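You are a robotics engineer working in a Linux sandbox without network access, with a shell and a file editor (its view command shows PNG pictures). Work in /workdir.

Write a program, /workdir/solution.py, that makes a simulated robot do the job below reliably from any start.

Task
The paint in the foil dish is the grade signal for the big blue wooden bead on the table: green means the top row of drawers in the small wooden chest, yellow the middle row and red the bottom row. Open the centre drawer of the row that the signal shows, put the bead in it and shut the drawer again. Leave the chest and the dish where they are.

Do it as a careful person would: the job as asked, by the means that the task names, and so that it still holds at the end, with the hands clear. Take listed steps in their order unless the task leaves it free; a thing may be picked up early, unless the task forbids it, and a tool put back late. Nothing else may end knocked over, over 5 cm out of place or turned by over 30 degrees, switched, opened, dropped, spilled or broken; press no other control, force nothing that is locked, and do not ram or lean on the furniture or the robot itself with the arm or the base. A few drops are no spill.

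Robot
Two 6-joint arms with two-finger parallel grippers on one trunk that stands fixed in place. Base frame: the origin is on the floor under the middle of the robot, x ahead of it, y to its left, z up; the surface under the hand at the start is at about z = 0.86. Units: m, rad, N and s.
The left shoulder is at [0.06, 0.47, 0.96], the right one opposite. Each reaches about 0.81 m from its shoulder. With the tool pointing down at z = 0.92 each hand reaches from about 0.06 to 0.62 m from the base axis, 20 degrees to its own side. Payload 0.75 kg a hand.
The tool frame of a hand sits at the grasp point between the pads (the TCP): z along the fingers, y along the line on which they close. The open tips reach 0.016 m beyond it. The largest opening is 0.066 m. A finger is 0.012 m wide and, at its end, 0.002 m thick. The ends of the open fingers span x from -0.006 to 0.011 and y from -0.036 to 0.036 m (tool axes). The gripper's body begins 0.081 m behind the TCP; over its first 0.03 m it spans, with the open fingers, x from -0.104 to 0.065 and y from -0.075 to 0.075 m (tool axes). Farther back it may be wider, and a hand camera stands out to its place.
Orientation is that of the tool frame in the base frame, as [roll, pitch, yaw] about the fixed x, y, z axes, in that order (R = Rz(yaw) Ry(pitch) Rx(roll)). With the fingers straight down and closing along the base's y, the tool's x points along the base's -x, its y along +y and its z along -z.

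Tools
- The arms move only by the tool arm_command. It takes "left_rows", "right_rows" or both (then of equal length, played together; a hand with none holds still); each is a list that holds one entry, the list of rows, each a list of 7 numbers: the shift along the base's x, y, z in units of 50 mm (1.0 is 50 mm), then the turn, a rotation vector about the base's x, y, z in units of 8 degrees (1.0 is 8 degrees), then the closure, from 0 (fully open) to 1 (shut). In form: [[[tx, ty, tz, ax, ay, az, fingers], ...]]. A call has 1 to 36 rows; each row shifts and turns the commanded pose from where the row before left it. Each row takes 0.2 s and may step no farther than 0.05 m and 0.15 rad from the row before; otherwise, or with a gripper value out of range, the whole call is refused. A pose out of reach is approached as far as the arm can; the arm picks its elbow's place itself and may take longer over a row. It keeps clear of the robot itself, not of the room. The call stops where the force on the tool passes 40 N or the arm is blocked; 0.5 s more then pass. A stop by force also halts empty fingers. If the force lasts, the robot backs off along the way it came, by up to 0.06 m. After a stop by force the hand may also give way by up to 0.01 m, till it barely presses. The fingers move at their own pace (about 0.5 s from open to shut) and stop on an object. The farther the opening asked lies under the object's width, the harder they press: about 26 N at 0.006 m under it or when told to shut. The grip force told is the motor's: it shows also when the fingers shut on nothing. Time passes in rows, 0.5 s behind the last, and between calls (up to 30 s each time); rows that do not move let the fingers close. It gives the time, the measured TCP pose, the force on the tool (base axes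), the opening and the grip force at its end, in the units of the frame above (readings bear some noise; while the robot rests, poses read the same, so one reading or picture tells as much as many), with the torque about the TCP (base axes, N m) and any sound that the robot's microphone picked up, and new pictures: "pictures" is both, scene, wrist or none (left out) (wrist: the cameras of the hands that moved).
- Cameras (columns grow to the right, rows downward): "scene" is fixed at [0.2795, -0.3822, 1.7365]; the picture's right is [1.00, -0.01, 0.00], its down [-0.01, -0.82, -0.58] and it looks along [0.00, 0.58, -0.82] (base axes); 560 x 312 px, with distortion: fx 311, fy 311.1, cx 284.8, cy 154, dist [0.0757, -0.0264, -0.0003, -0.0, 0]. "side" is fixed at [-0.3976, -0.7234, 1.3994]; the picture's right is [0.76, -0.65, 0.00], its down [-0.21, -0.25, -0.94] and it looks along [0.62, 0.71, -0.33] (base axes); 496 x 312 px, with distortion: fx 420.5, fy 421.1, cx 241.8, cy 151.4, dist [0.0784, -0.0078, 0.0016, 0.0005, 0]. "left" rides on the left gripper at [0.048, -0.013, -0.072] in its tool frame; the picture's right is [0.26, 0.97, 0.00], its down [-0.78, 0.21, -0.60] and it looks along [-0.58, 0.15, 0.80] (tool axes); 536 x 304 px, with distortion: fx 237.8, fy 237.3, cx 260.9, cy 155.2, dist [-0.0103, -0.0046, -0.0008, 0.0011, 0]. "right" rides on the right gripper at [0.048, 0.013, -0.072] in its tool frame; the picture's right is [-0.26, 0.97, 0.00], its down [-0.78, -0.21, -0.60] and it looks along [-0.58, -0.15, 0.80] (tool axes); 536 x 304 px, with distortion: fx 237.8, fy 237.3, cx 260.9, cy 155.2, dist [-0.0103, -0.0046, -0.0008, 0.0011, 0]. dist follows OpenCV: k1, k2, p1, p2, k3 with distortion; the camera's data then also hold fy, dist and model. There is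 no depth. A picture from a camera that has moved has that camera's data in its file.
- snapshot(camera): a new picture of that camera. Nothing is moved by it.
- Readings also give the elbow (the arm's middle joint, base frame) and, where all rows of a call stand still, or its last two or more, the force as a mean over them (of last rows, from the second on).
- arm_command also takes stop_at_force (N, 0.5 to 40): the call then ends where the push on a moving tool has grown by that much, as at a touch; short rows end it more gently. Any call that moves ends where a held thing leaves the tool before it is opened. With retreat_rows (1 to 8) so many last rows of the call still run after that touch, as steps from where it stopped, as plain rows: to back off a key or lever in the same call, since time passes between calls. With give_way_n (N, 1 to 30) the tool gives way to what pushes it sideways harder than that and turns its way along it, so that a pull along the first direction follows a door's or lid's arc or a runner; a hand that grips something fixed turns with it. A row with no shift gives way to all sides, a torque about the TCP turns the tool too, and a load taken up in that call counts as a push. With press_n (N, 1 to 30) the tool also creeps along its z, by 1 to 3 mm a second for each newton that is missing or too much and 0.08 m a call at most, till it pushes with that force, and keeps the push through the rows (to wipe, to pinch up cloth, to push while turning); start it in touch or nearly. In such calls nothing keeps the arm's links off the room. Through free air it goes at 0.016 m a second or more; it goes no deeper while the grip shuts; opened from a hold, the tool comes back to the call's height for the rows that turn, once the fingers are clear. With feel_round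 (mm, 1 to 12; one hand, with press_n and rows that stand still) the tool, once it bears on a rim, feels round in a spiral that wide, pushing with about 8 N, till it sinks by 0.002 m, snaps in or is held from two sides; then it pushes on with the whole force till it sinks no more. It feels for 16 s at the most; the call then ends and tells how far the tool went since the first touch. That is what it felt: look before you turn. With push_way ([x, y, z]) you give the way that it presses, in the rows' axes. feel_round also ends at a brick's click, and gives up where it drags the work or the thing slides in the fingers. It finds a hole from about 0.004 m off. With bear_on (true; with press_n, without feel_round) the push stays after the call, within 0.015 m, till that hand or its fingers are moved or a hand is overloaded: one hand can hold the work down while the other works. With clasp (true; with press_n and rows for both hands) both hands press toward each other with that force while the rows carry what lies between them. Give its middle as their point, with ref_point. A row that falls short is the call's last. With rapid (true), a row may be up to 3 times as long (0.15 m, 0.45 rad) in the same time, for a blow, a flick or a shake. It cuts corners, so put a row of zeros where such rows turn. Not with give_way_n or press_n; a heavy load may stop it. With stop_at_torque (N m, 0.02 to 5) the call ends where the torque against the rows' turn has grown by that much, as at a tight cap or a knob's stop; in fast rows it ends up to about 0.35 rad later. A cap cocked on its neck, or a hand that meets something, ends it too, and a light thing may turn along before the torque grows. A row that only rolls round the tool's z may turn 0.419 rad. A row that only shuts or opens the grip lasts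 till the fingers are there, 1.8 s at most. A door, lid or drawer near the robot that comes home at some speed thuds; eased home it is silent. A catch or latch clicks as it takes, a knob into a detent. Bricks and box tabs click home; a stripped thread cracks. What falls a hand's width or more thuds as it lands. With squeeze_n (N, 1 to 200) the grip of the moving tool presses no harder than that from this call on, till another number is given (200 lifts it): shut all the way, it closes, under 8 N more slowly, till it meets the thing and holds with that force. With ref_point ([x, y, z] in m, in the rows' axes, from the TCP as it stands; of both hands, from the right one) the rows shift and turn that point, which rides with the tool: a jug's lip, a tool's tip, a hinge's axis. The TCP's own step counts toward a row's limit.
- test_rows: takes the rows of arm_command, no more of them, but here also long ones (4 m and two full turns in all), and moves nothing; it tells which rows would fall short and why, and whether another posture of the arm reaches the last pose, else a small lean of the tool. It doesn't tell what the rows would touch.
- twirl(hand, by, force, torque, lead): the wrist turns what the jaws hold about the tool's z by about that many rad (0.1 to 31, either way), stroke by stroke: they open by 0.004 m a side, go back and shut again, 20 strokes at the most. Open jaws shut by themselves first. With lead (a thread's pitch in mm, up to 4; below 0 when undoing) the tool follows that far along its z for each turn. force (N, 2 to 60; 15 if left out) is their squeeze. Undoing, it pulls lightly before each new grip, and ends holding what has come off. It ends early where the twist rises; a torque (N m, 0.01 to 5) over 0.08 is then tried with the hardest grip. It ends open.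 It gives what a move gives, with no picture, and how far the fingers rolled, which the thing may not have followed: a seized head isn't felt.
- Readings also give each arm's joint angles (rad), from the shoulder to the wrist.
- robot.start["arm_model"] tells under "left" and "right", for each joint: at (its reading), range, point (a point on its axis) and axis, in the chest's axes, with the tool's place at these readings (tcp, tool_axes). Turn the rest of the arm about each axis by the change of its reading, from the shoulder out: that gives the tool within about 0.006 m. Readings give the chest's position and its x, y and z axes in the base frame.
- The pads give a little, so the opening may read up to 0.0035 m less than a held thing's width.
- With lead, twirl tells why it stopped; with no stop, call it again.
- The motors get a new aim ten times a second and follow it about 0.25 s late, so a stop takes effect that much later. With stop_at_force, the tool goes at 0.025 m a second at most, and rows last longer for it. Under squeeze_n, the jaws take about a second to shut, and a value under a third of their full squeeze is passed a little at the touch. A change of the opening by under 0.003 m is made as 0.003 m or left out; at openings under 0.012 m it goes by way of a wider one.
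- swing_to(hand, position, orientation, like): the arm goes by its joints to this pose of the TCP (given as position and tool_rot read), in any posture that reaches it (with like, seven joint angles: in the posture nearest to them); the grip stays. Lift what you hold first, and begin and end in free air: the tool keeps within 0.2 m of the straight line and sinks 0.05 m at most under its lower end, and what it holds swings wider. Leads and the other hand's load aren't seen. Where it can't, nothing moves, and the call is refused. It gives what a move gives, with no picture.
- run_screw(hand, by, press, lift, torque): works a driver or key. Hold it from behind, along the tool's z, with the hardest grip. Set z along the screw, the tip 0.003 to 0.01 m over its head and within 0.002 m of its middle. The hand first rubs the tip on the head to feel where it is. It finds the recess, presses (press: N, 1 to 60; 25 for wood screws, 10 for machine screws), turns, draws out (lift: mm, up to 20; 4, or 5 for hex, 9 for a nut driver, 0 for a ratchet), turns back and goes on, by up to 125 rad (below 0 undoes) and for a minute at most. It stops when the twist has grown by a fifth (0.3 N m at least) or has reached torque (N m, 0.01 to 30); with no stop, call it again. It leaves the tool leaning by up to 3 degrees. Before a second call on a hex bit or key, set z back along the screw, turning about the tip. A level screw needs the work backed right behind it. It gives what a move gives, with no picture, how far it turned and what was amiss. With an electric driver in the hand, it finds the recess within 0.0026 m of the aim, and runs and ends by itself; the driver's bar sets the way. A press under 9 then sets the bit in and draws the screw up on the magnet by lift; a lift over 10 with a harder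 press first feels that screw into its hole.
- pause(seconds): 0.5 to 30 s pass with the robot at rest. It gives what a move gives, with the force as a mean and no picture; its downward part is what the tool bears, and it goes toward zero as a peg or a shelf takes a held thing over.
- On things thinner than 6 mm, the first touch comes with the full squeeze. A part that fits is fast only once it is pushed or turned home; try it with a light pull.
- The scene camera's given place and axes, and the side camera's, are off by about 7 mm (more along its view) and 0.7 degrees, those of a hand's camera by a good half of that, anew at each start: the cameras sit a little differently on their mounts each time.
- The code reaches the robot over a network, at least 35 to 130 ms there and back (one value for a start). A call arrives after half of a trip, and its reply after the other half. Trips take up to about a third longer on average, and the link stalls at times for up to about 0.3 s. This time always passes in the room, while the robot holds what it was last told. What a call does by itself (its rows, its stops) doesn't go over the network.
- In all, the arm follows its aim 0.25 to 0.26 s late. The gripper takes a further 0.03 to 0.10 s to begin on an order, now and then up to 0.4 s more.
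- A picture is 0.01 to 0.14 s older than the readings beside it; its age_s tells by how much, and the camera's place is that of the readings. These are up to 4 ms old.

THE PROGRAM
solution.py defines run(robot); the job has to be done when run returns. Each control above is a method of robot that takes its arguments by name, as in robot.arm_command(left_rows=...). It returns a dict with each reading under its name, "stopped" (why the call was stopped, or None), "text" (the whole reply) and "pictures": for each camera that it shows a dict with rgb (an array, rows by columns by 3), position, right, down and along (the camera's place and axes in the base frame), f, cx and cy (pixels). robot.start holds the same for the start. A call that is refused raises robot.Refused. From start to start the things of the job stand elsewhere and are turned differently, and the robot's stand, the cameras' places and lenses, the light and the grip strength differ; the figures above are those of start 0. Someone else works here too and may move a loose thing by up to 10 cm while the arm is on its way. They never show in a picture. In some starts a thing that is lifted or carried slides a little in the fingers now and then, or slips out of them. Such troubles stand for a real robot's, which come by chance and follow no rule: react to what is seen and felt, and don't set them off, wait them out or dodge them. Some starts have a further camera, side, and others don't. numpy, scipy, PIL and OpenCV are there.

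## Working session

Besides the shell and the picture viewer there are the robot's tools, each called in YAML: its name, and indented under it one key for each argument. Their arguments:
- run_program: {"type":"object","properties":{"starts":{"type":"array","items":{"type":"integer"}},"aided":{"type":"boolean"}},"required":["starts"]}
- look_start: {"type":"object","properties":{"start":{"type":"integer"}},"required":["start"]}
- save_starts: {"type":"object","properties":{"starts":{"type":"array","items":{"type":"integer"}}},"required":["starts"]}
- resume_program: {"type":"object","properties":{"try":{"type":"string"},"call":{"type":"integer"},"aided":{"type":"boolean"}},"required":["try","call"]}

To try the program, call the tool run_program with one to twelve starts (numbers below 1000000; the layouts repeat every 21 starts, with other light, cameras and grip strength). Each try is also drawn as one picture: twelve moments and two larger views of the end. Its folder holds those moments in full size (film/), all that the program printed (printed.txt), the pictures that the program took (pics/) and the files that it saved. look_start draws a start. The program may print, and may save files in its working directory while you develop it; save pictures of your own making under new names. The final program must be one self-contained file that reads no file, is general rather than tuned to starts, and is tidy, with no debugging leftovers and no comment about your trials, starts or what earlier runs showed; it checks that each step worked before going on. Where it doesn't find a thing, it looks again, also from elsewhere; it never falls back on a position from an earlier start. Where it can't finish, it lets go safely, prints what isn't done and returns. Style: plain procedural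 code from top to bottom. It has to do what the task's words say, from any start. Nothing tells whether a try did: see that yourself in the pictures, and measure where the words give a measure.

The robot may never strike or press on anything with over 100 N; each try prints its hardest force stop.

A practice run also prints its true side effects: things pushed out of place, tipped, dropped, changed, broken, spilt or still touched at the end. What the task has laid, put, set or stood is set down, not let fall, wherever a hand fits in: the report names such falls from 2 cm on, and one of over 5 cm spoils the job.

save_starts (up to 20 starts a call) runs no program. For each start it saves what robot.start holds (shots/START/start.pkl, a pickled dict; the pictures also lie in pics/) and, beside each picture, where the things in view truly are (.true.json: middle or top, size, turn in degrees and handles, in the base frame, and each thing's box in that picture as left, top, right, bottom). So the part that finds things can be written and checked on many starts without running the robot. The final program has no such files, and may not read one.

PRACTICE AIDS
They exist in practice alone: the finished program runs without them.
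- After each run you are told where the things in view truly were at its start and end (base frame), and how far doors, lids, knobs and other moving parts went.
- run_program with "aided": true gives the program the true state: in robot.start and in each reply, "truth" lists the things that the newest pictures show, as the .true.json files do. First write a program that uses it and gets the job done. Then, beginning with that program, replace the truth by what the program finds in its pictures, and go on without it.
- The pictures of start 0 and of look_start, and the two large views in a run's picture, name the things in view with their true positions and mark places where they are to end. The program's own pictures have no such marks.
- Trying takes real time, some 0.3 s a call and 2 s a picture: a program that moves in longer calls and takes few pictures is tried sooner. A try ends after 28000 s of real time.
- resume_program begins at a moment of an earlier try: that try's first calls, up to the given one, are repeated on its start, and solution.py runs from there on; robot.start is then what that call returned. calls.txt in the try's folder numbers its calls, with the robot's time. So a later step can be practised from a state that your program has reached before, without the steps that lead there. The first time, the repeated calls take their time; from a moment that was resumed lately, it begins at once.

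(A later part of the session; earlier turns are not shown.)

View /workdir/v/log.png

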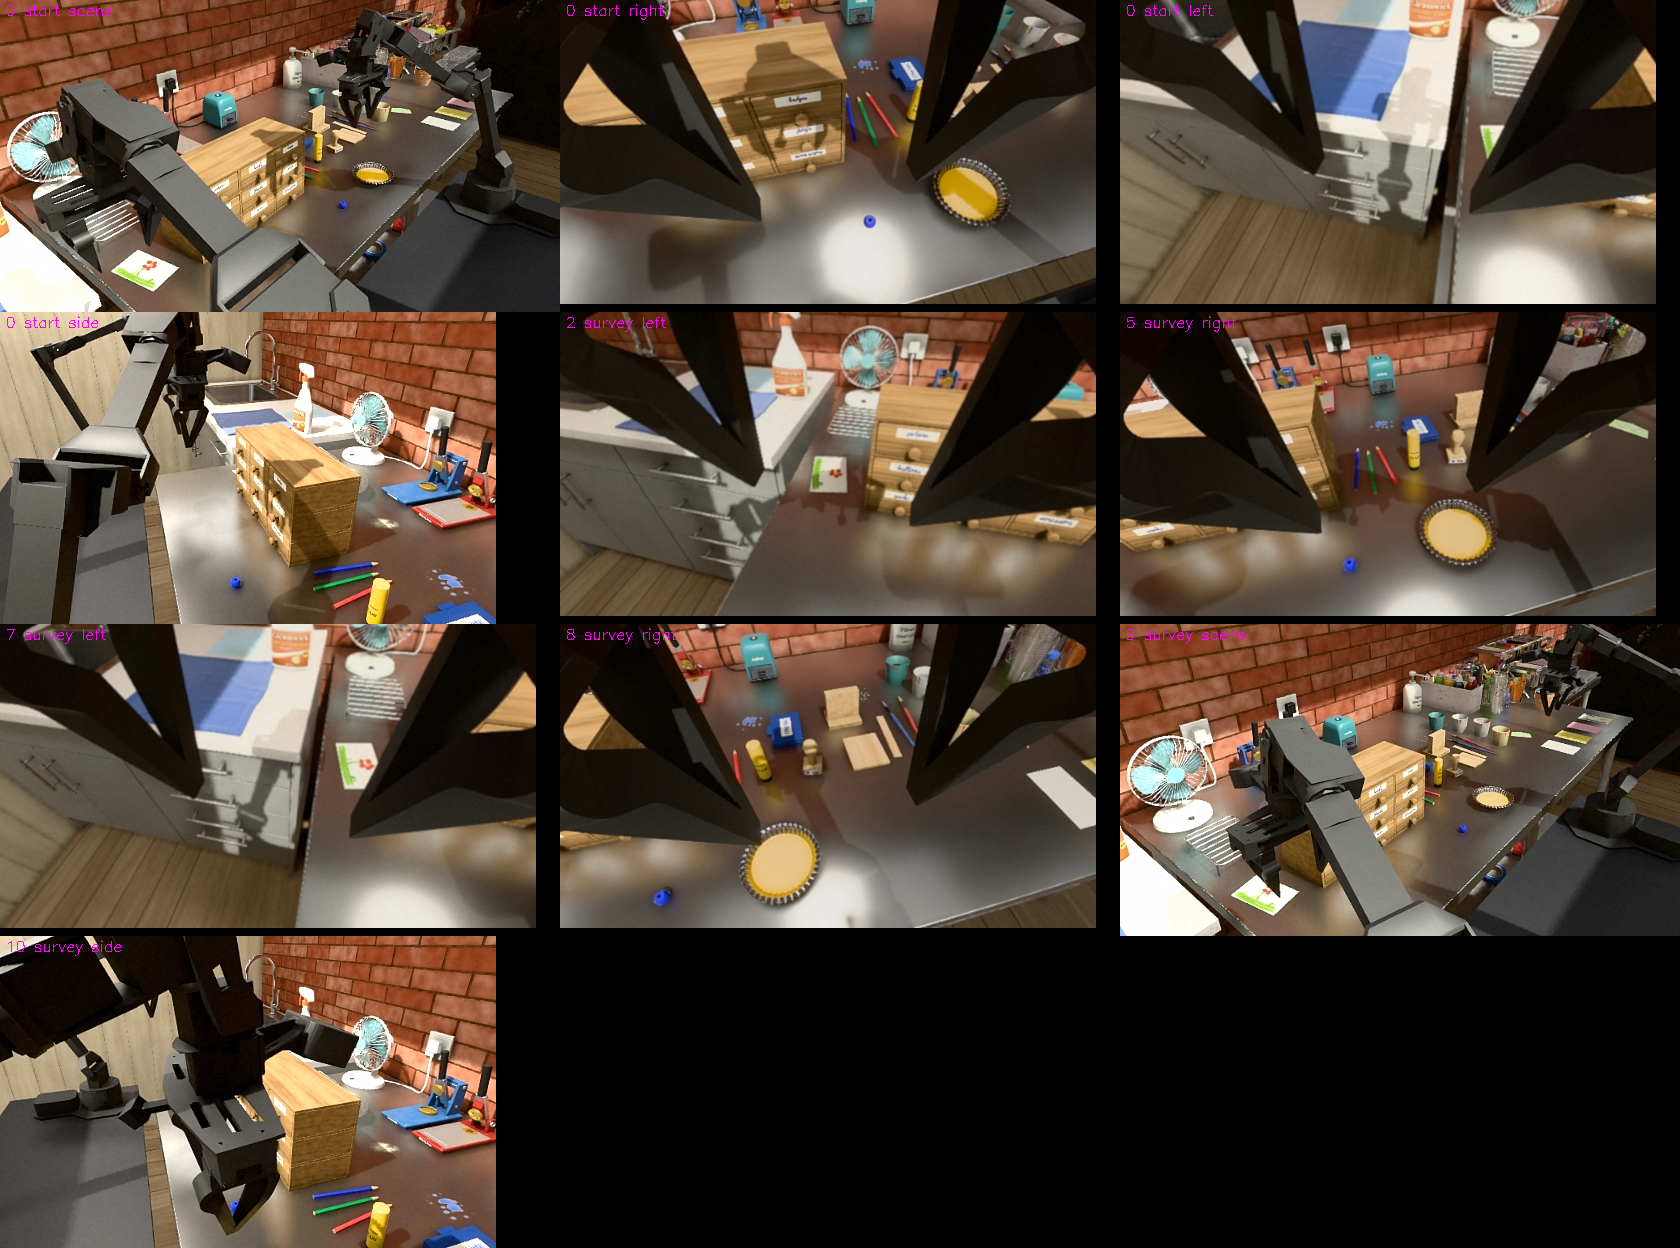

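```bash
cd /workdir; ls; cat build.sh; wc -l src/*.py; cat src/a_head.py src/b_cam.py src/c_chest.py
```

```text
build.sh
dbg.py
e1.py
e2.py
e3.py
e4.py
ed.py
lib.py
lib0.py
mont.py
p_move.py
p_row.py
p_slip.py
p_swing.py
pics
plot.py
pull.py
ref.pkl
runs
shots
showlog.py
solution.py
src
src_v1
src_v2
start0
summ.py
survey.pkl
t1.py
t10.py
t11.py
t12.py
t13.py
t14.py
t15.py
t16.py
t17.py
t18.py
t19.py
t2.py
t20.py
t21.py
t22.py
t23.py
t24.py
t25.py
t26.py
t3.py
t30.py
t4.py
t5.py
t6.py
t7.py
t8.py
t9.py
tr.sh
v
#!/bin/sh
# build.sh [extra dev files]
cd /workdir && cat src/*.py "$@" > solution.py && python -c "import ast;ast.parse(open('solution.py').read())" && wc -l solution.py
  110 src/a_head.py
   83 src/b_cam.py
  198 src/c_chest.py
  110 src/d_things.py
  170 src/e_plan.py
  155 src/f_move.py
  406 src/g_steps.py
 1232 total
"""Put the blue bead into the centre drawer of the row that the paint in the dish shows.

The chest frame has its origin on the table under the middle of the chest's front,
x into the chest, y to the left and z up. Lengths are in metres.
"""
from types import SimpleNamespace

import cv2
import numpy as np
from scipy.ndimage import binary_fill_holes, map_coordinates
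from scipy.optimize import least_squares
from scipy.spatial.transform import Rotation

TABLE_Z = 0.86
HANDS = ("left", "right")
SIDE = {"left": 1.0, "right": -1.0}
ROW_OF_COLOUR = {"red": 0, "yellow": 1, "green": 2}
PAINT_HUES = {"red": (358, 22), "yellow": (49, 23), "green": (125, 49)}

# The things of the job.
CHEST_DEPTH, CHEST_WIDTH, CHEST_HEIGHT = 0.150, 0.378, 0.198
CELLS = [(column, row) for column in (-1, 0, 1) for row in range(3)]
COLUMN_PITCH = 0.124
ROW_Z = (0.035, 0.099, 0.163)
LABEL_WIDTH, LABEL_HEIGHT, LABEL_RISE = 0.060, 0.016, 0.0135
GAP_WIDTH, GAP_HEIGHT = 0.117, 0.057
DRAWER_TRAVEL, DRAWER_PULL, DRAWER_PANEL = 0.110, 0.103, 0.008
DRAWER_INSIDE, DRAWER_FLOOR, DRAWER_CELL = 0.104, 0.024, 0.004
KNOB_OUT, KNOB_DROP, KNOB_RADIUS = 0.014, 0.010, 0.008
BEAD_RADIUS, BEAD_HALF_HEIGHT, BEAD_LOOKS = 0.010, 0.008, 0.0098
BEAD_Z = TABLE_Z + BEAD_HALF_HEIGHT
DISH_RADIUS, DISH_HEIGHT, PAINT_RADIUS = 0.062, 0.024, 0.045

# The hand, in its tool frame. FINGER_OUTLINE is the open fingertip as the hand's camera sees it.
FINGER_OUTLINE = np.array([[-0.013, 0.036, -0.015], [-0.002, 0.033, 0.016],
                           [0.008, 0.0332, 0.016], [0.013, 0.046, -0.010]])
BEAD_GRIP, KNOB_GRIP = np.array([0.003, 0.0, 0.0105]), np.array([0.003, 0.0, 0.007])
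FULL_OPENING, PICK_OPENING, RELEASE_OPENING = 0.066, 0.046, 0.032
PICK_HOVER, PLACE_HOVER = 0.08, 0.09
SHOULDER = np.array([0.06, 0.47, 0.96])
ARM_LINK, ARM_REACH, WRIST_BACK = 0.303, 0.585, 0.20
DOWN = np.diag([-1.0, 1.0, -1.0])
# The shoulder's friction makes a rising hand hang about this much lower than a sinking one.
SLACK = np.array([0.0, 0.0, 0.02])
# It also shows as a force (N) on a sinking hand; a touch adds to that.
LEAST_FRICTION, TOUCH = 5.0, 4.5

# Places to look from (x, y, lean, direction of the lean), for the left hand; mirrored for the right.
STATIONS = ((0.25, 0.42, 4, 0), (0.21, 0.23, 15, 0), (0.17, 0.10, 2, -25), (0.24, 0.32, 20, -50), (0.26, 0.50, 15, 25))
STATION_Z = 1.16
# Places (chest frame) and leans from which a hand sees the whole front.
FRONT_SPOTS = (((-0.225, 0.0, 0.23), 35), ((-0.25, 0.0, 0.25), 33), ((-0.22, 0.04, 0.26), 28), ((-0.22, -0.04, 0.26), 28))


class Unfinished(Exception):
    """A step that could not be done."""


# ---------------------------------------------------------------- geometry

def turn(vector):
    return Rotation.from_rotvec(vector).as_matrix()


def turn_vector(matrix):
    return Rotation.from_matrix(matrix).as_rotvec()


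def about_z(angle):
    return turn([0.0, 0.0, angle])


def unit(vectors):
    return vectors / np.linalg.norm(vectors, axis=-1, keepdims=True)


def grid(*axes):
    return np.stack(np.meshgrid(*axes, indexing="ij"), -1)


def attitude(lean=0.0, toward=0.0, yaw=0.0):
    """Tool axes (degrees): fingers down and turned by yaw, then leant toward a heading."""
    lean, toward, yaw = np.radians([lean, toward, yaw])
    return turn(lean * np.array([np.sin(toward), -np.cos(toward), 0.0])) @ about_z(yaw) @ DOWN


def lean_and_yaw(hand, axes):
    """Splits tool axes into a lean (rotation vector) and a yaw within the wrist's range."""
    axis = np.cross([0.0, 0.0, -1.0], axes[:, 2])
    sine = np.linalg.norm(axis)
    lean = axis * np.arctan2(sine, -axes[2, 2]) / max(sine, 1e-9)
    flat = turn(-lean) @ axes @ DOWN
    middle = -SIDE[hand] * np.radians(50)
    yaw = (np.arctan2(flat[1, 0], flat[0, 0]) - middle + np.pi) % (2 * np.pi) - np.pi + middle
    return np.array([lean[0], lean[1], yaw])


def attitudes_between(hand, first, last, shares):
    start, end = lean_and_yaw(hand, first), lean_and_yaw(hand, last)
    return np.array([turn([x, y, 0.0]) @ about_z(yaw) @ DOWN for x, y, yaw in start + np.outer(shares, end - start)])


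def to_base(state, points):
    return state.origin + np.asarray(points) @ about_z(state.heading).T


def to_chest(state, points):
    return (points - state.origin) @ about_z(state.heading)


# ---------------------------------------------------------------- cameras

def make_view(picture, place, axes):
    return SimpleNamespace(
        rgb=picture["rgb"].astype(np.float32), place=place, axes=axes,
        focal=np.array([picture["f"], picture.get("fy", picture["f"])]),
        centre=np.array([picture["cx"], picture["cy"]]),
        dist=np.array(picture.get("dist", np.zeros(5)), float))


def reported_view(picture):
    axes = np.array([picture["right"], picture["down"], picture["along"]]).T
    return make_view(picture, np.array(picture["position"]), turn(turn_vector(axes)))


def moved_view(view, place, axes):
    return SimpleNamespace(**{**vars(view), "place": place, "axes": axes})


def project(view, points):
    """Pixels of points; those behind the camera or far to its side land outside the picture."""
    local = (points - view.place) @ view.axes
    depth = np.maximum(local[..., 2], 1e-6)
    x, y = np.clip(local[..., 0] / depth, -1.6, 1.6), np.clip(local[..., 1] / depth, -1.6, 1.6)
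    k1, k2, p1, p2, k3 = view.dist
    r2 = x * x + y * y
    gain = 1 + r2 * (k1 + r2 * (k2 + r2 * k3))
    bent = np.stack([x * gain + 2 * p1 * x * y + p2 * (r2 + 2 * x * x),
                     y * gain + 2 * p2 * x * y + p1 * (r2 + 2 * y * y)], -1)
    return np.where((local[..., 2] > 1e-3)[..., None], bent * view.focal + view.centre, -1000.0)


def rays(view, pixels):
    flat = ((np.asarray(pixels, float) - view.centre) / view.focal).reshape(-1, 1, 2)
    flat = cv2.undistortPoints(flat, np.eye(3), view.dist).reshape(-1, 2)
    return unit(np.c_[flat, np.ones(len(flat))]) @ view.axes.T


def sample(image, pixels, outside=0.0):
    return map_coordinates(image, [pixels[..., 1], pixels[..., 0]], order=1, cval=outside)


def outline_samples(view, points, tangents):
    """Pixels of outline points and the unit normals to the outline there."""
    pixels = project(view, points)
    along = project(view, points + 1e-4 * unit(tangents)) - pixels
    along /= np.maximum(np.linalg.norm(along, axis=-1, keepdims=True), 1e-9)
    return pixels, np.stack([along[..., 1], -along[..., 0]], -1)


def hue_saturation_value(view):
    hsv = cv2.cvtColor(cv2.GaussianBlur(view.rgb, (0, 0), 0.8), cv2.COLOR_RGB2HSV)
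    return hsv[..., 0], hsv[..., 1], hsv[..., 2]


def ramp(values, low, high):
    return np.clip((values - low) / (high - low), 0.0, 1.0)


def fit_mount(views):
    """The camera's true place in the tool frame, from the dark outline of the open fingers."""
    points, tangents = [], []
    for side in (1, -1):
        corners = FINGER_OUTLINE * [1, side, 1]
        for first, shares in ((0, np.linspace(0, 0.95, 12)), (1, np.linspace(0.2, 0.8, 6)),
                              (2, np.linspace(0.05, 1, 12))):
            edge = corners[first + 1] - corners[first]
            points += [corners[first] + share * edge for share in shares]
            tangents += [side * edge] * len(shares)
    points = np.array(points)
    normals = outline_samples(views[0], points, np.array(tangents))[1]
    images = [np.sqrt(cv2.GaussianBlur(view.rgb.max(2), (0, 0), 0.7)) for view in views]
    shift = np.zeros(3)
    for span, count, gap in ((0.018, 25, 3.0), (0.0024, 13, 1.2), (0.0006, 7, 1.0)):
        shifts = shift + grid(*[np.linspace(-span, span, count)] * 3).reshape(-1, 3)
        pixels = project(views[0], points - shifts[:, None])
        contrast = sum(np.tanh((sample(image, pixels + gap * normals)
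                                - sample(image, pixels - gap * normals)) / 4).mean(1)
                       for image in images)
        shift = shifts[contrast.argmax()]
    return views[0].place + shift


# ---------------------------------------------------------------- seeing the chest

def find_chest(views):
    """The chest's rough origin and heading: the box that looks most like wood in all views; None if none does."""
    cell = 0.01
    xs, ys = np.arange(0.15, 1.0, cell), np.arange(-0.8, 0.8, cell)
    points = grid(xs, ys, TABLE_Z + np.linspace(0.015, CHEST_HEIGHT - 0.01, 8))
    votes = np.zeros(points.shape[:2], np.float32)
    for view in views:
        hue, saturation, value = hue_saturation_value(view)
        wood = ramp(hue, 20, 27) * ramp(hue, 66, 58) * ramp(saturation, 0.25, 0.45)
        wood = cv2.morphologyEx(wood, cv2.MORPH_CLOSE, np.ones((13, 13)))
        unknown = ramp(saturation * value, 30, 15) * np.maximum(ramp(value, 75, 50), ramp(value, 235, 250))
        votes += sample((3 * wood - 2) * (1 - unknown), project(view, points)).mean(2)
    offsets = grid(*[np.arange(-22, 23) * cell] * 2)
    found = []
    for yaw in np.radians(np.arange(-75, 76, 3)):
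        local = np.abs(offsets @ about_z(yaw)[:2, :2])
        box = (ramp(local[..., 0] - CHEST_DEPTH / 2, cell / 2, -cell / 2)
               * ramp(local[..., 1] - CHEST_WIDTH / 2, cell / 2, -cell / 2))
        score = cv2.filter2D(votes, -1, box / box.sum(), borderType=cv2.BORDER_CONSTANT)
        i, j = np.unravel_index(score.argmax(), score.shape)
        origin = np.array([xs[i], ys[j], TABLE_Z]) - about_z(yaw)[:, 0] * CHEST_DEPTH / 2
        found.append((score[i, j], origin, yaw))
    score, origin, yaw = max(found, key=lambda item: item[0])
    return (origin, yaw) if score > 0 else None


def whiteness(view):
    """High on the paper labels, lit or shaded; low on wood and on the dark fingers."""
    return np.clip(view.rgb[..., 2] / (view.rgb[..., 0] + 40), 0.3, 0.8)


def outlines(cells, width, height, rise):
    """Points and tangents round a rectangle on each (column, row) cell of the front."""
    corners = np.array([[0, -1, -1], [0, 1, -1], [0, 1, 1], [0, -1, 1], [0, -1, -1]]) * [0, width / 2, height / 2]
    points, tangents = [], []
    for column, row in cells:
        middle = np.array([0.0, column * COLUMN_PITCH, ROW_Z[row] + rise])
        for start, end, count, margin in zip(corners, corners[1:], (10, 4, 10, 4), (0.06, 0.25) * 2):
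            points += [middle + start + share * (end - start) for share in np.linspace(margin, 1 - margin, count)]
            tangents += [end - start] * count
    return np.array(points), np.array(tangents)


def label_response(view, lines, outward):
    """How clearly paper meets wood at each pixel of the lines, going outward."""
    blue = np.sqrt(cv2.GaussianBlur(view.rgb[..., 2], (0, 0), 0.6))
    white = cv2.GaussianBlur(whiteness(view), (0, 0), 0.6)
    inside, beyond = sample(white, lines - 2 * outward, np.nan), sample(white, lines + 2 * outward, np.nan)
    red = sample(view.rgb[..., 0], lines + 2 * outward) / (1 + sample(view.rgb[..., 0], lines - 2 * outward))
    paper_on_wood = (inside - beyond > 0.08) & (inside > 0.45) & (red > 0.4)
    return (sample(blue, lines - 0.75 * outward) - sample(blue, lines + 0.75 * outward)) * paper_on_wood / 0.3


def gap_response(view, lines, outward):
    """How clearly a dark gap runs through wood at each pixel of the lines."""
    red = np.log(cv2.GaussianBlur(view.rgb[..., 0], (0, 0), 0.6) + 10)
    flanks = np.minimum(sample(red, lines - 3 * outward), sample(red, lines + 3 * outward))
    return (flanks - sample(red, lines)) * (flanks > np.log(50)) / 0.15


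def find_edges(view, points, tangents, response, reach):
    """The strongest response within reach pixels of each outline point, and which are clear."""
    pixels, normals = outline_samples(view, points, tangents)
    steps = np.arange(-reach, reach + 0.01, 0.25)
    strength = response(view, pixels[:, None] + steps[:, None] * normals[:, None], normals[:, None])
    best = strength.argmax(1)
    found = (strength.max(1) > 1) & (best > 0) & (best < len(steps) - 1)
    return pixels + steps[best][:, None] * normals, normals, found


def align_front(view, cells, spread):
    """Poses within spread of a view's (chest frame) from which the front's pattern matches best."""
    cell = 0.002
    ys, zs = np.arange(-0.19, 0.19, cell), np.arange(0.0, 0.2, cell)
    front = grid(ys, zs)
    labels, gaps = np.zeros((2, len(ys), len(zs)), np.float32)
    for column, row in cells:
        offset = front - [column * COLUMN_PITCH, ROW_Z[row]]
        away = (np.abs(offset - [0, LABEL_RISE]) - [LABEL_WIDTH / 2, LABEL_HEIGHT / 2]).max(-1)
        paper, border = away < 0, np.abs(away - 0.005) < 0.004
        labels += paper / paper.sum() - border / border.sum()
        line = ramp(np.abs((np.abs(offset) - [GAP_WIDTH / 2, GAP_HEIGHT / 2]).max(-1)), 0.004, 0.0)
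        gaps += line / line.sum()
    gaps -= cv2.GaussianBlur(gaps, (0, 0), 5)
    pad = int(spread / cell)
    wide = grid([0.0], ys[0] + np.arange(-pad, len(ys) + pad) * cell,
                zs[0] + np.arange(-pad, len(zs) + pad) * cell)[0]
    red = np.log(cv2.GaussianBlur(view.rgb[..., 0], (0, 0), 0.7) + 10)
    closed = cv2.morphologyEx(red, cv2.MORPH_CLOSE, np.ones((7, 7)))
    dark = cv2.GaussianBlur(ramp(closed - red, 0.08, 0.3) * (closed > np.log(50)), (0, 0), 1.0)
    white, middle = whiteness(view), np.array([0.0, 0.0, ROW_Z[1]])
    matches = []
    for depth, roll, yaw in grid(*[np.linspace(-1, 1, n) for n in (5, 5, 3)]).reshape(-1, 3) * spread:
        twist = turn([1.3 * roll, 0.0, 1.6 * yaw])
        place = middle + twist @ (view.place - middle) + [0.45 * depth, 0, 0]
        pixels = project(moved_view(view, place, twist @ view.axes), wide)
        score = (cv2.matchTemplate(sample(white, pixels, 0.4).astype(np.float32), labels, cv2.TM_CCORR)
                 + cv2.matchTemplate(sample(dark, pixels).astype(np.float32), gaps, cv2.TM_CCORR) * 2)
        i, j = np.unravel_index(score.argmax(), score.shape)
        matches.append((score[i, j], place - np.array([0, i - pad, j - pad]) * cell, twist @ view.axes))
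    return [moved_view(view, place, axes) for _, place, axes in sorted(matches, key=lambda match: -match[0])]


def refine_front(start, view, cells, spread):
    """Draws a pose onto the labels' edges and the gaps; its support is the number of their points that fit."""
    labels = outlines(cells, LABEL_WIDTH, LABEL_HEIGHT, LABEL_RISE)
    gaps = outlines(cells, GAP_WIDTH, GAP_HEIGHT, 0.0)
    points = np.r_[labels[0], gaps[0]]
    on_label = np.arange(len(points)) < len(labels[0])

    def pose(change):
        return moved_view(view, start.place + change[:3], turn(change[3:6]) @ start.axes)

    def misfit(change):
        moved = pose(change)
        misses = ((project(moved, points) - edges) * normals).sum(1) + change[6] * on_label
        drift = np.r_[(moved.place - view.place) / (0.5 * spread),
                      turn_vector(moved.axes @ view.axes.T) / (1.5 * spread), change[6]]
        return np.r_[misses * found, 0.5 * drift]

    change = np.zeros(7)
    for reach, gap_reach in ((6.0, 0.0), (5.0, 4.0), (3.0, 4.0), (2.5, 3.0), (2.0, 2.0)):
        edges, normals, found = map(np.concatenate, zip(
            find_edges(pose(change), *labels, label_response, reach),
            find_edges(pose(change), *gaps, gap_response, gap_reach)))
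        change = least_squares(misfit, change, loss="cauchy", f_scale=reach / 4,
                               x_scale=[0.001] * 3 + [0.005] * 3 + [1]).x
    fits = found & (np.abs(misfit(change)[:len(points)]) < 0.9)
    fitted = pose(change)
    fitted.support = fits.sum() if fits[on_label].sum() >= 30 else 0
    return fitted


def fit_front(view, cells, spread):
    """A view (chest frame) with the true pose that the front shows it to have; None if in doubt."""
    fits = [refine_front(start, view, cells, spread) for start in [view] + align_front(view, cells, spread)[:3]]
    best = max(fits, key=lambda fit: fit.support)
    return best if best.support >= 70 else None


def settle_repeats(view, cells):
    """Tries a fit a whole drawer off each way, as the pattern repeats: the best, and its lead in support."""
    steps = grid([0.0], (-1, 0, 1), (-1, 0, 1)).reshape(-1, 3) * [0.0, COLUMN_PITCH, ROW_Z[1] - ROW_Z[0]]
    starts = [moved_view(view, view.place + step, view.axes) for step in steps]
    fits = sorted((refine_front(start, start, cells, 0.07) for start in starts), key=lambda fit: -fit.support)
    return fits[0], fits[0].support - fits[1].support


def drawer_out(view, row):
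    """How far the centre drawer of a row stands out, from its label in a fitted view; None if unseen."""
    points, tangents = outlines([(0, row)], LABEL_WIDTH, LABEL_HEIGHT, LABEL_RISE)
    outs = np.arange(-0.004, DRAWER_TRAVEL + 0.005, 0.00025)
    pixels, normals = outline_samples(view, points - outs[:, None, None] * [1, 0, 0], tangents)
    strength = label_response(view, pixels, normals)
    best = np.sqrt(np.clip(strength, 0, None)).mean(1).argmax()
    return outs[best] if np.mean(strength[best] > 1) > 0.5 else None


def drawer_cells(view, row, out, beyond=0.0):
    """Cells that fill the open part of a drawer (chest frame): their middles, pixels and which are in sight."""
    floor, rim = ROW_Z[row] - DRAWER_FLOOR, ROW_Z[row] + GAP_HEIGHT / 2
    points = grid(np.arange(DRAWER_PANEL - out + 0.003, beyond, DRAWER_CELL),
                  np.arange(-0.048, 0.049, DRAWER_CELL), np.arange(floor + 0.001, rim - 0.008, DRAWER_CELL))
    at_rim = points + (view.place - points) * (rim - points[..., 2:]) / (view.place[2] - points[..., 2:])
    pixels = project(view, points)
    seen = ((at_rim[..., 0] > DRAWER_PANEL - out + 0.002) & (np.abs(at_rim[..., 1]) < DRAWER_INSIDE / 2 + 0.004)
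            & (sample(view.rgb.max(2), pixels) > 35))
    return points, pixels, seen


def see_contents(views, row, out):
    """Boxes on what stands in the drawer: from its floor up to where a view shows bare wood."""
    bare, covered = False, False
    for view in views:
        points, pixels, seen = drawer_cells(view, row, out)
        hue, saturation, _ = hue_saturation_value(view)
        wood_hue = np.median(hue[(saturation > 0.4) & (np.abs(hue - 35) < 20)])
        wood = (hue > wood_hue - 18) & (hue < wood_hue + 9) & (saturation > 0.33)
        wood = cv2.morphologyEx(wood.astype(np.uint8), cv2.MORPH_OPEN, np.ones((5, 5)))
        is_wood = sample(wood.astype(np.float32), pixels) > 0.5
        bare, covered = bare | (seen & is_wood), covered | (seen & ~is_wood)
    filled = np.cumprod(~bare, 2).astype(bool)
    levels = filled.sum(2) * (filled & covered)[..., :3].any(2)
    return [(points[i, j, 0] - DRAWER_CELL / 2, points[i, j, levels[i, j] - 1] + DRAWER_CELL / 2)
            for i, j in np.argwhere(levels)]


def blue_in_drawer(views, row):
    """For each cell of the open drawer's floor, whether a view shows blue just above it."""
    blue = False
    for view in views:
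        _, pixels, seen = drawer_cells(view, row, DRAWER_PULL, 0.03)
        blue = blue | ((sample(blueness(view), pixels) > 0.2) & seen)[..., 1:5].any(2)
    return blue
```

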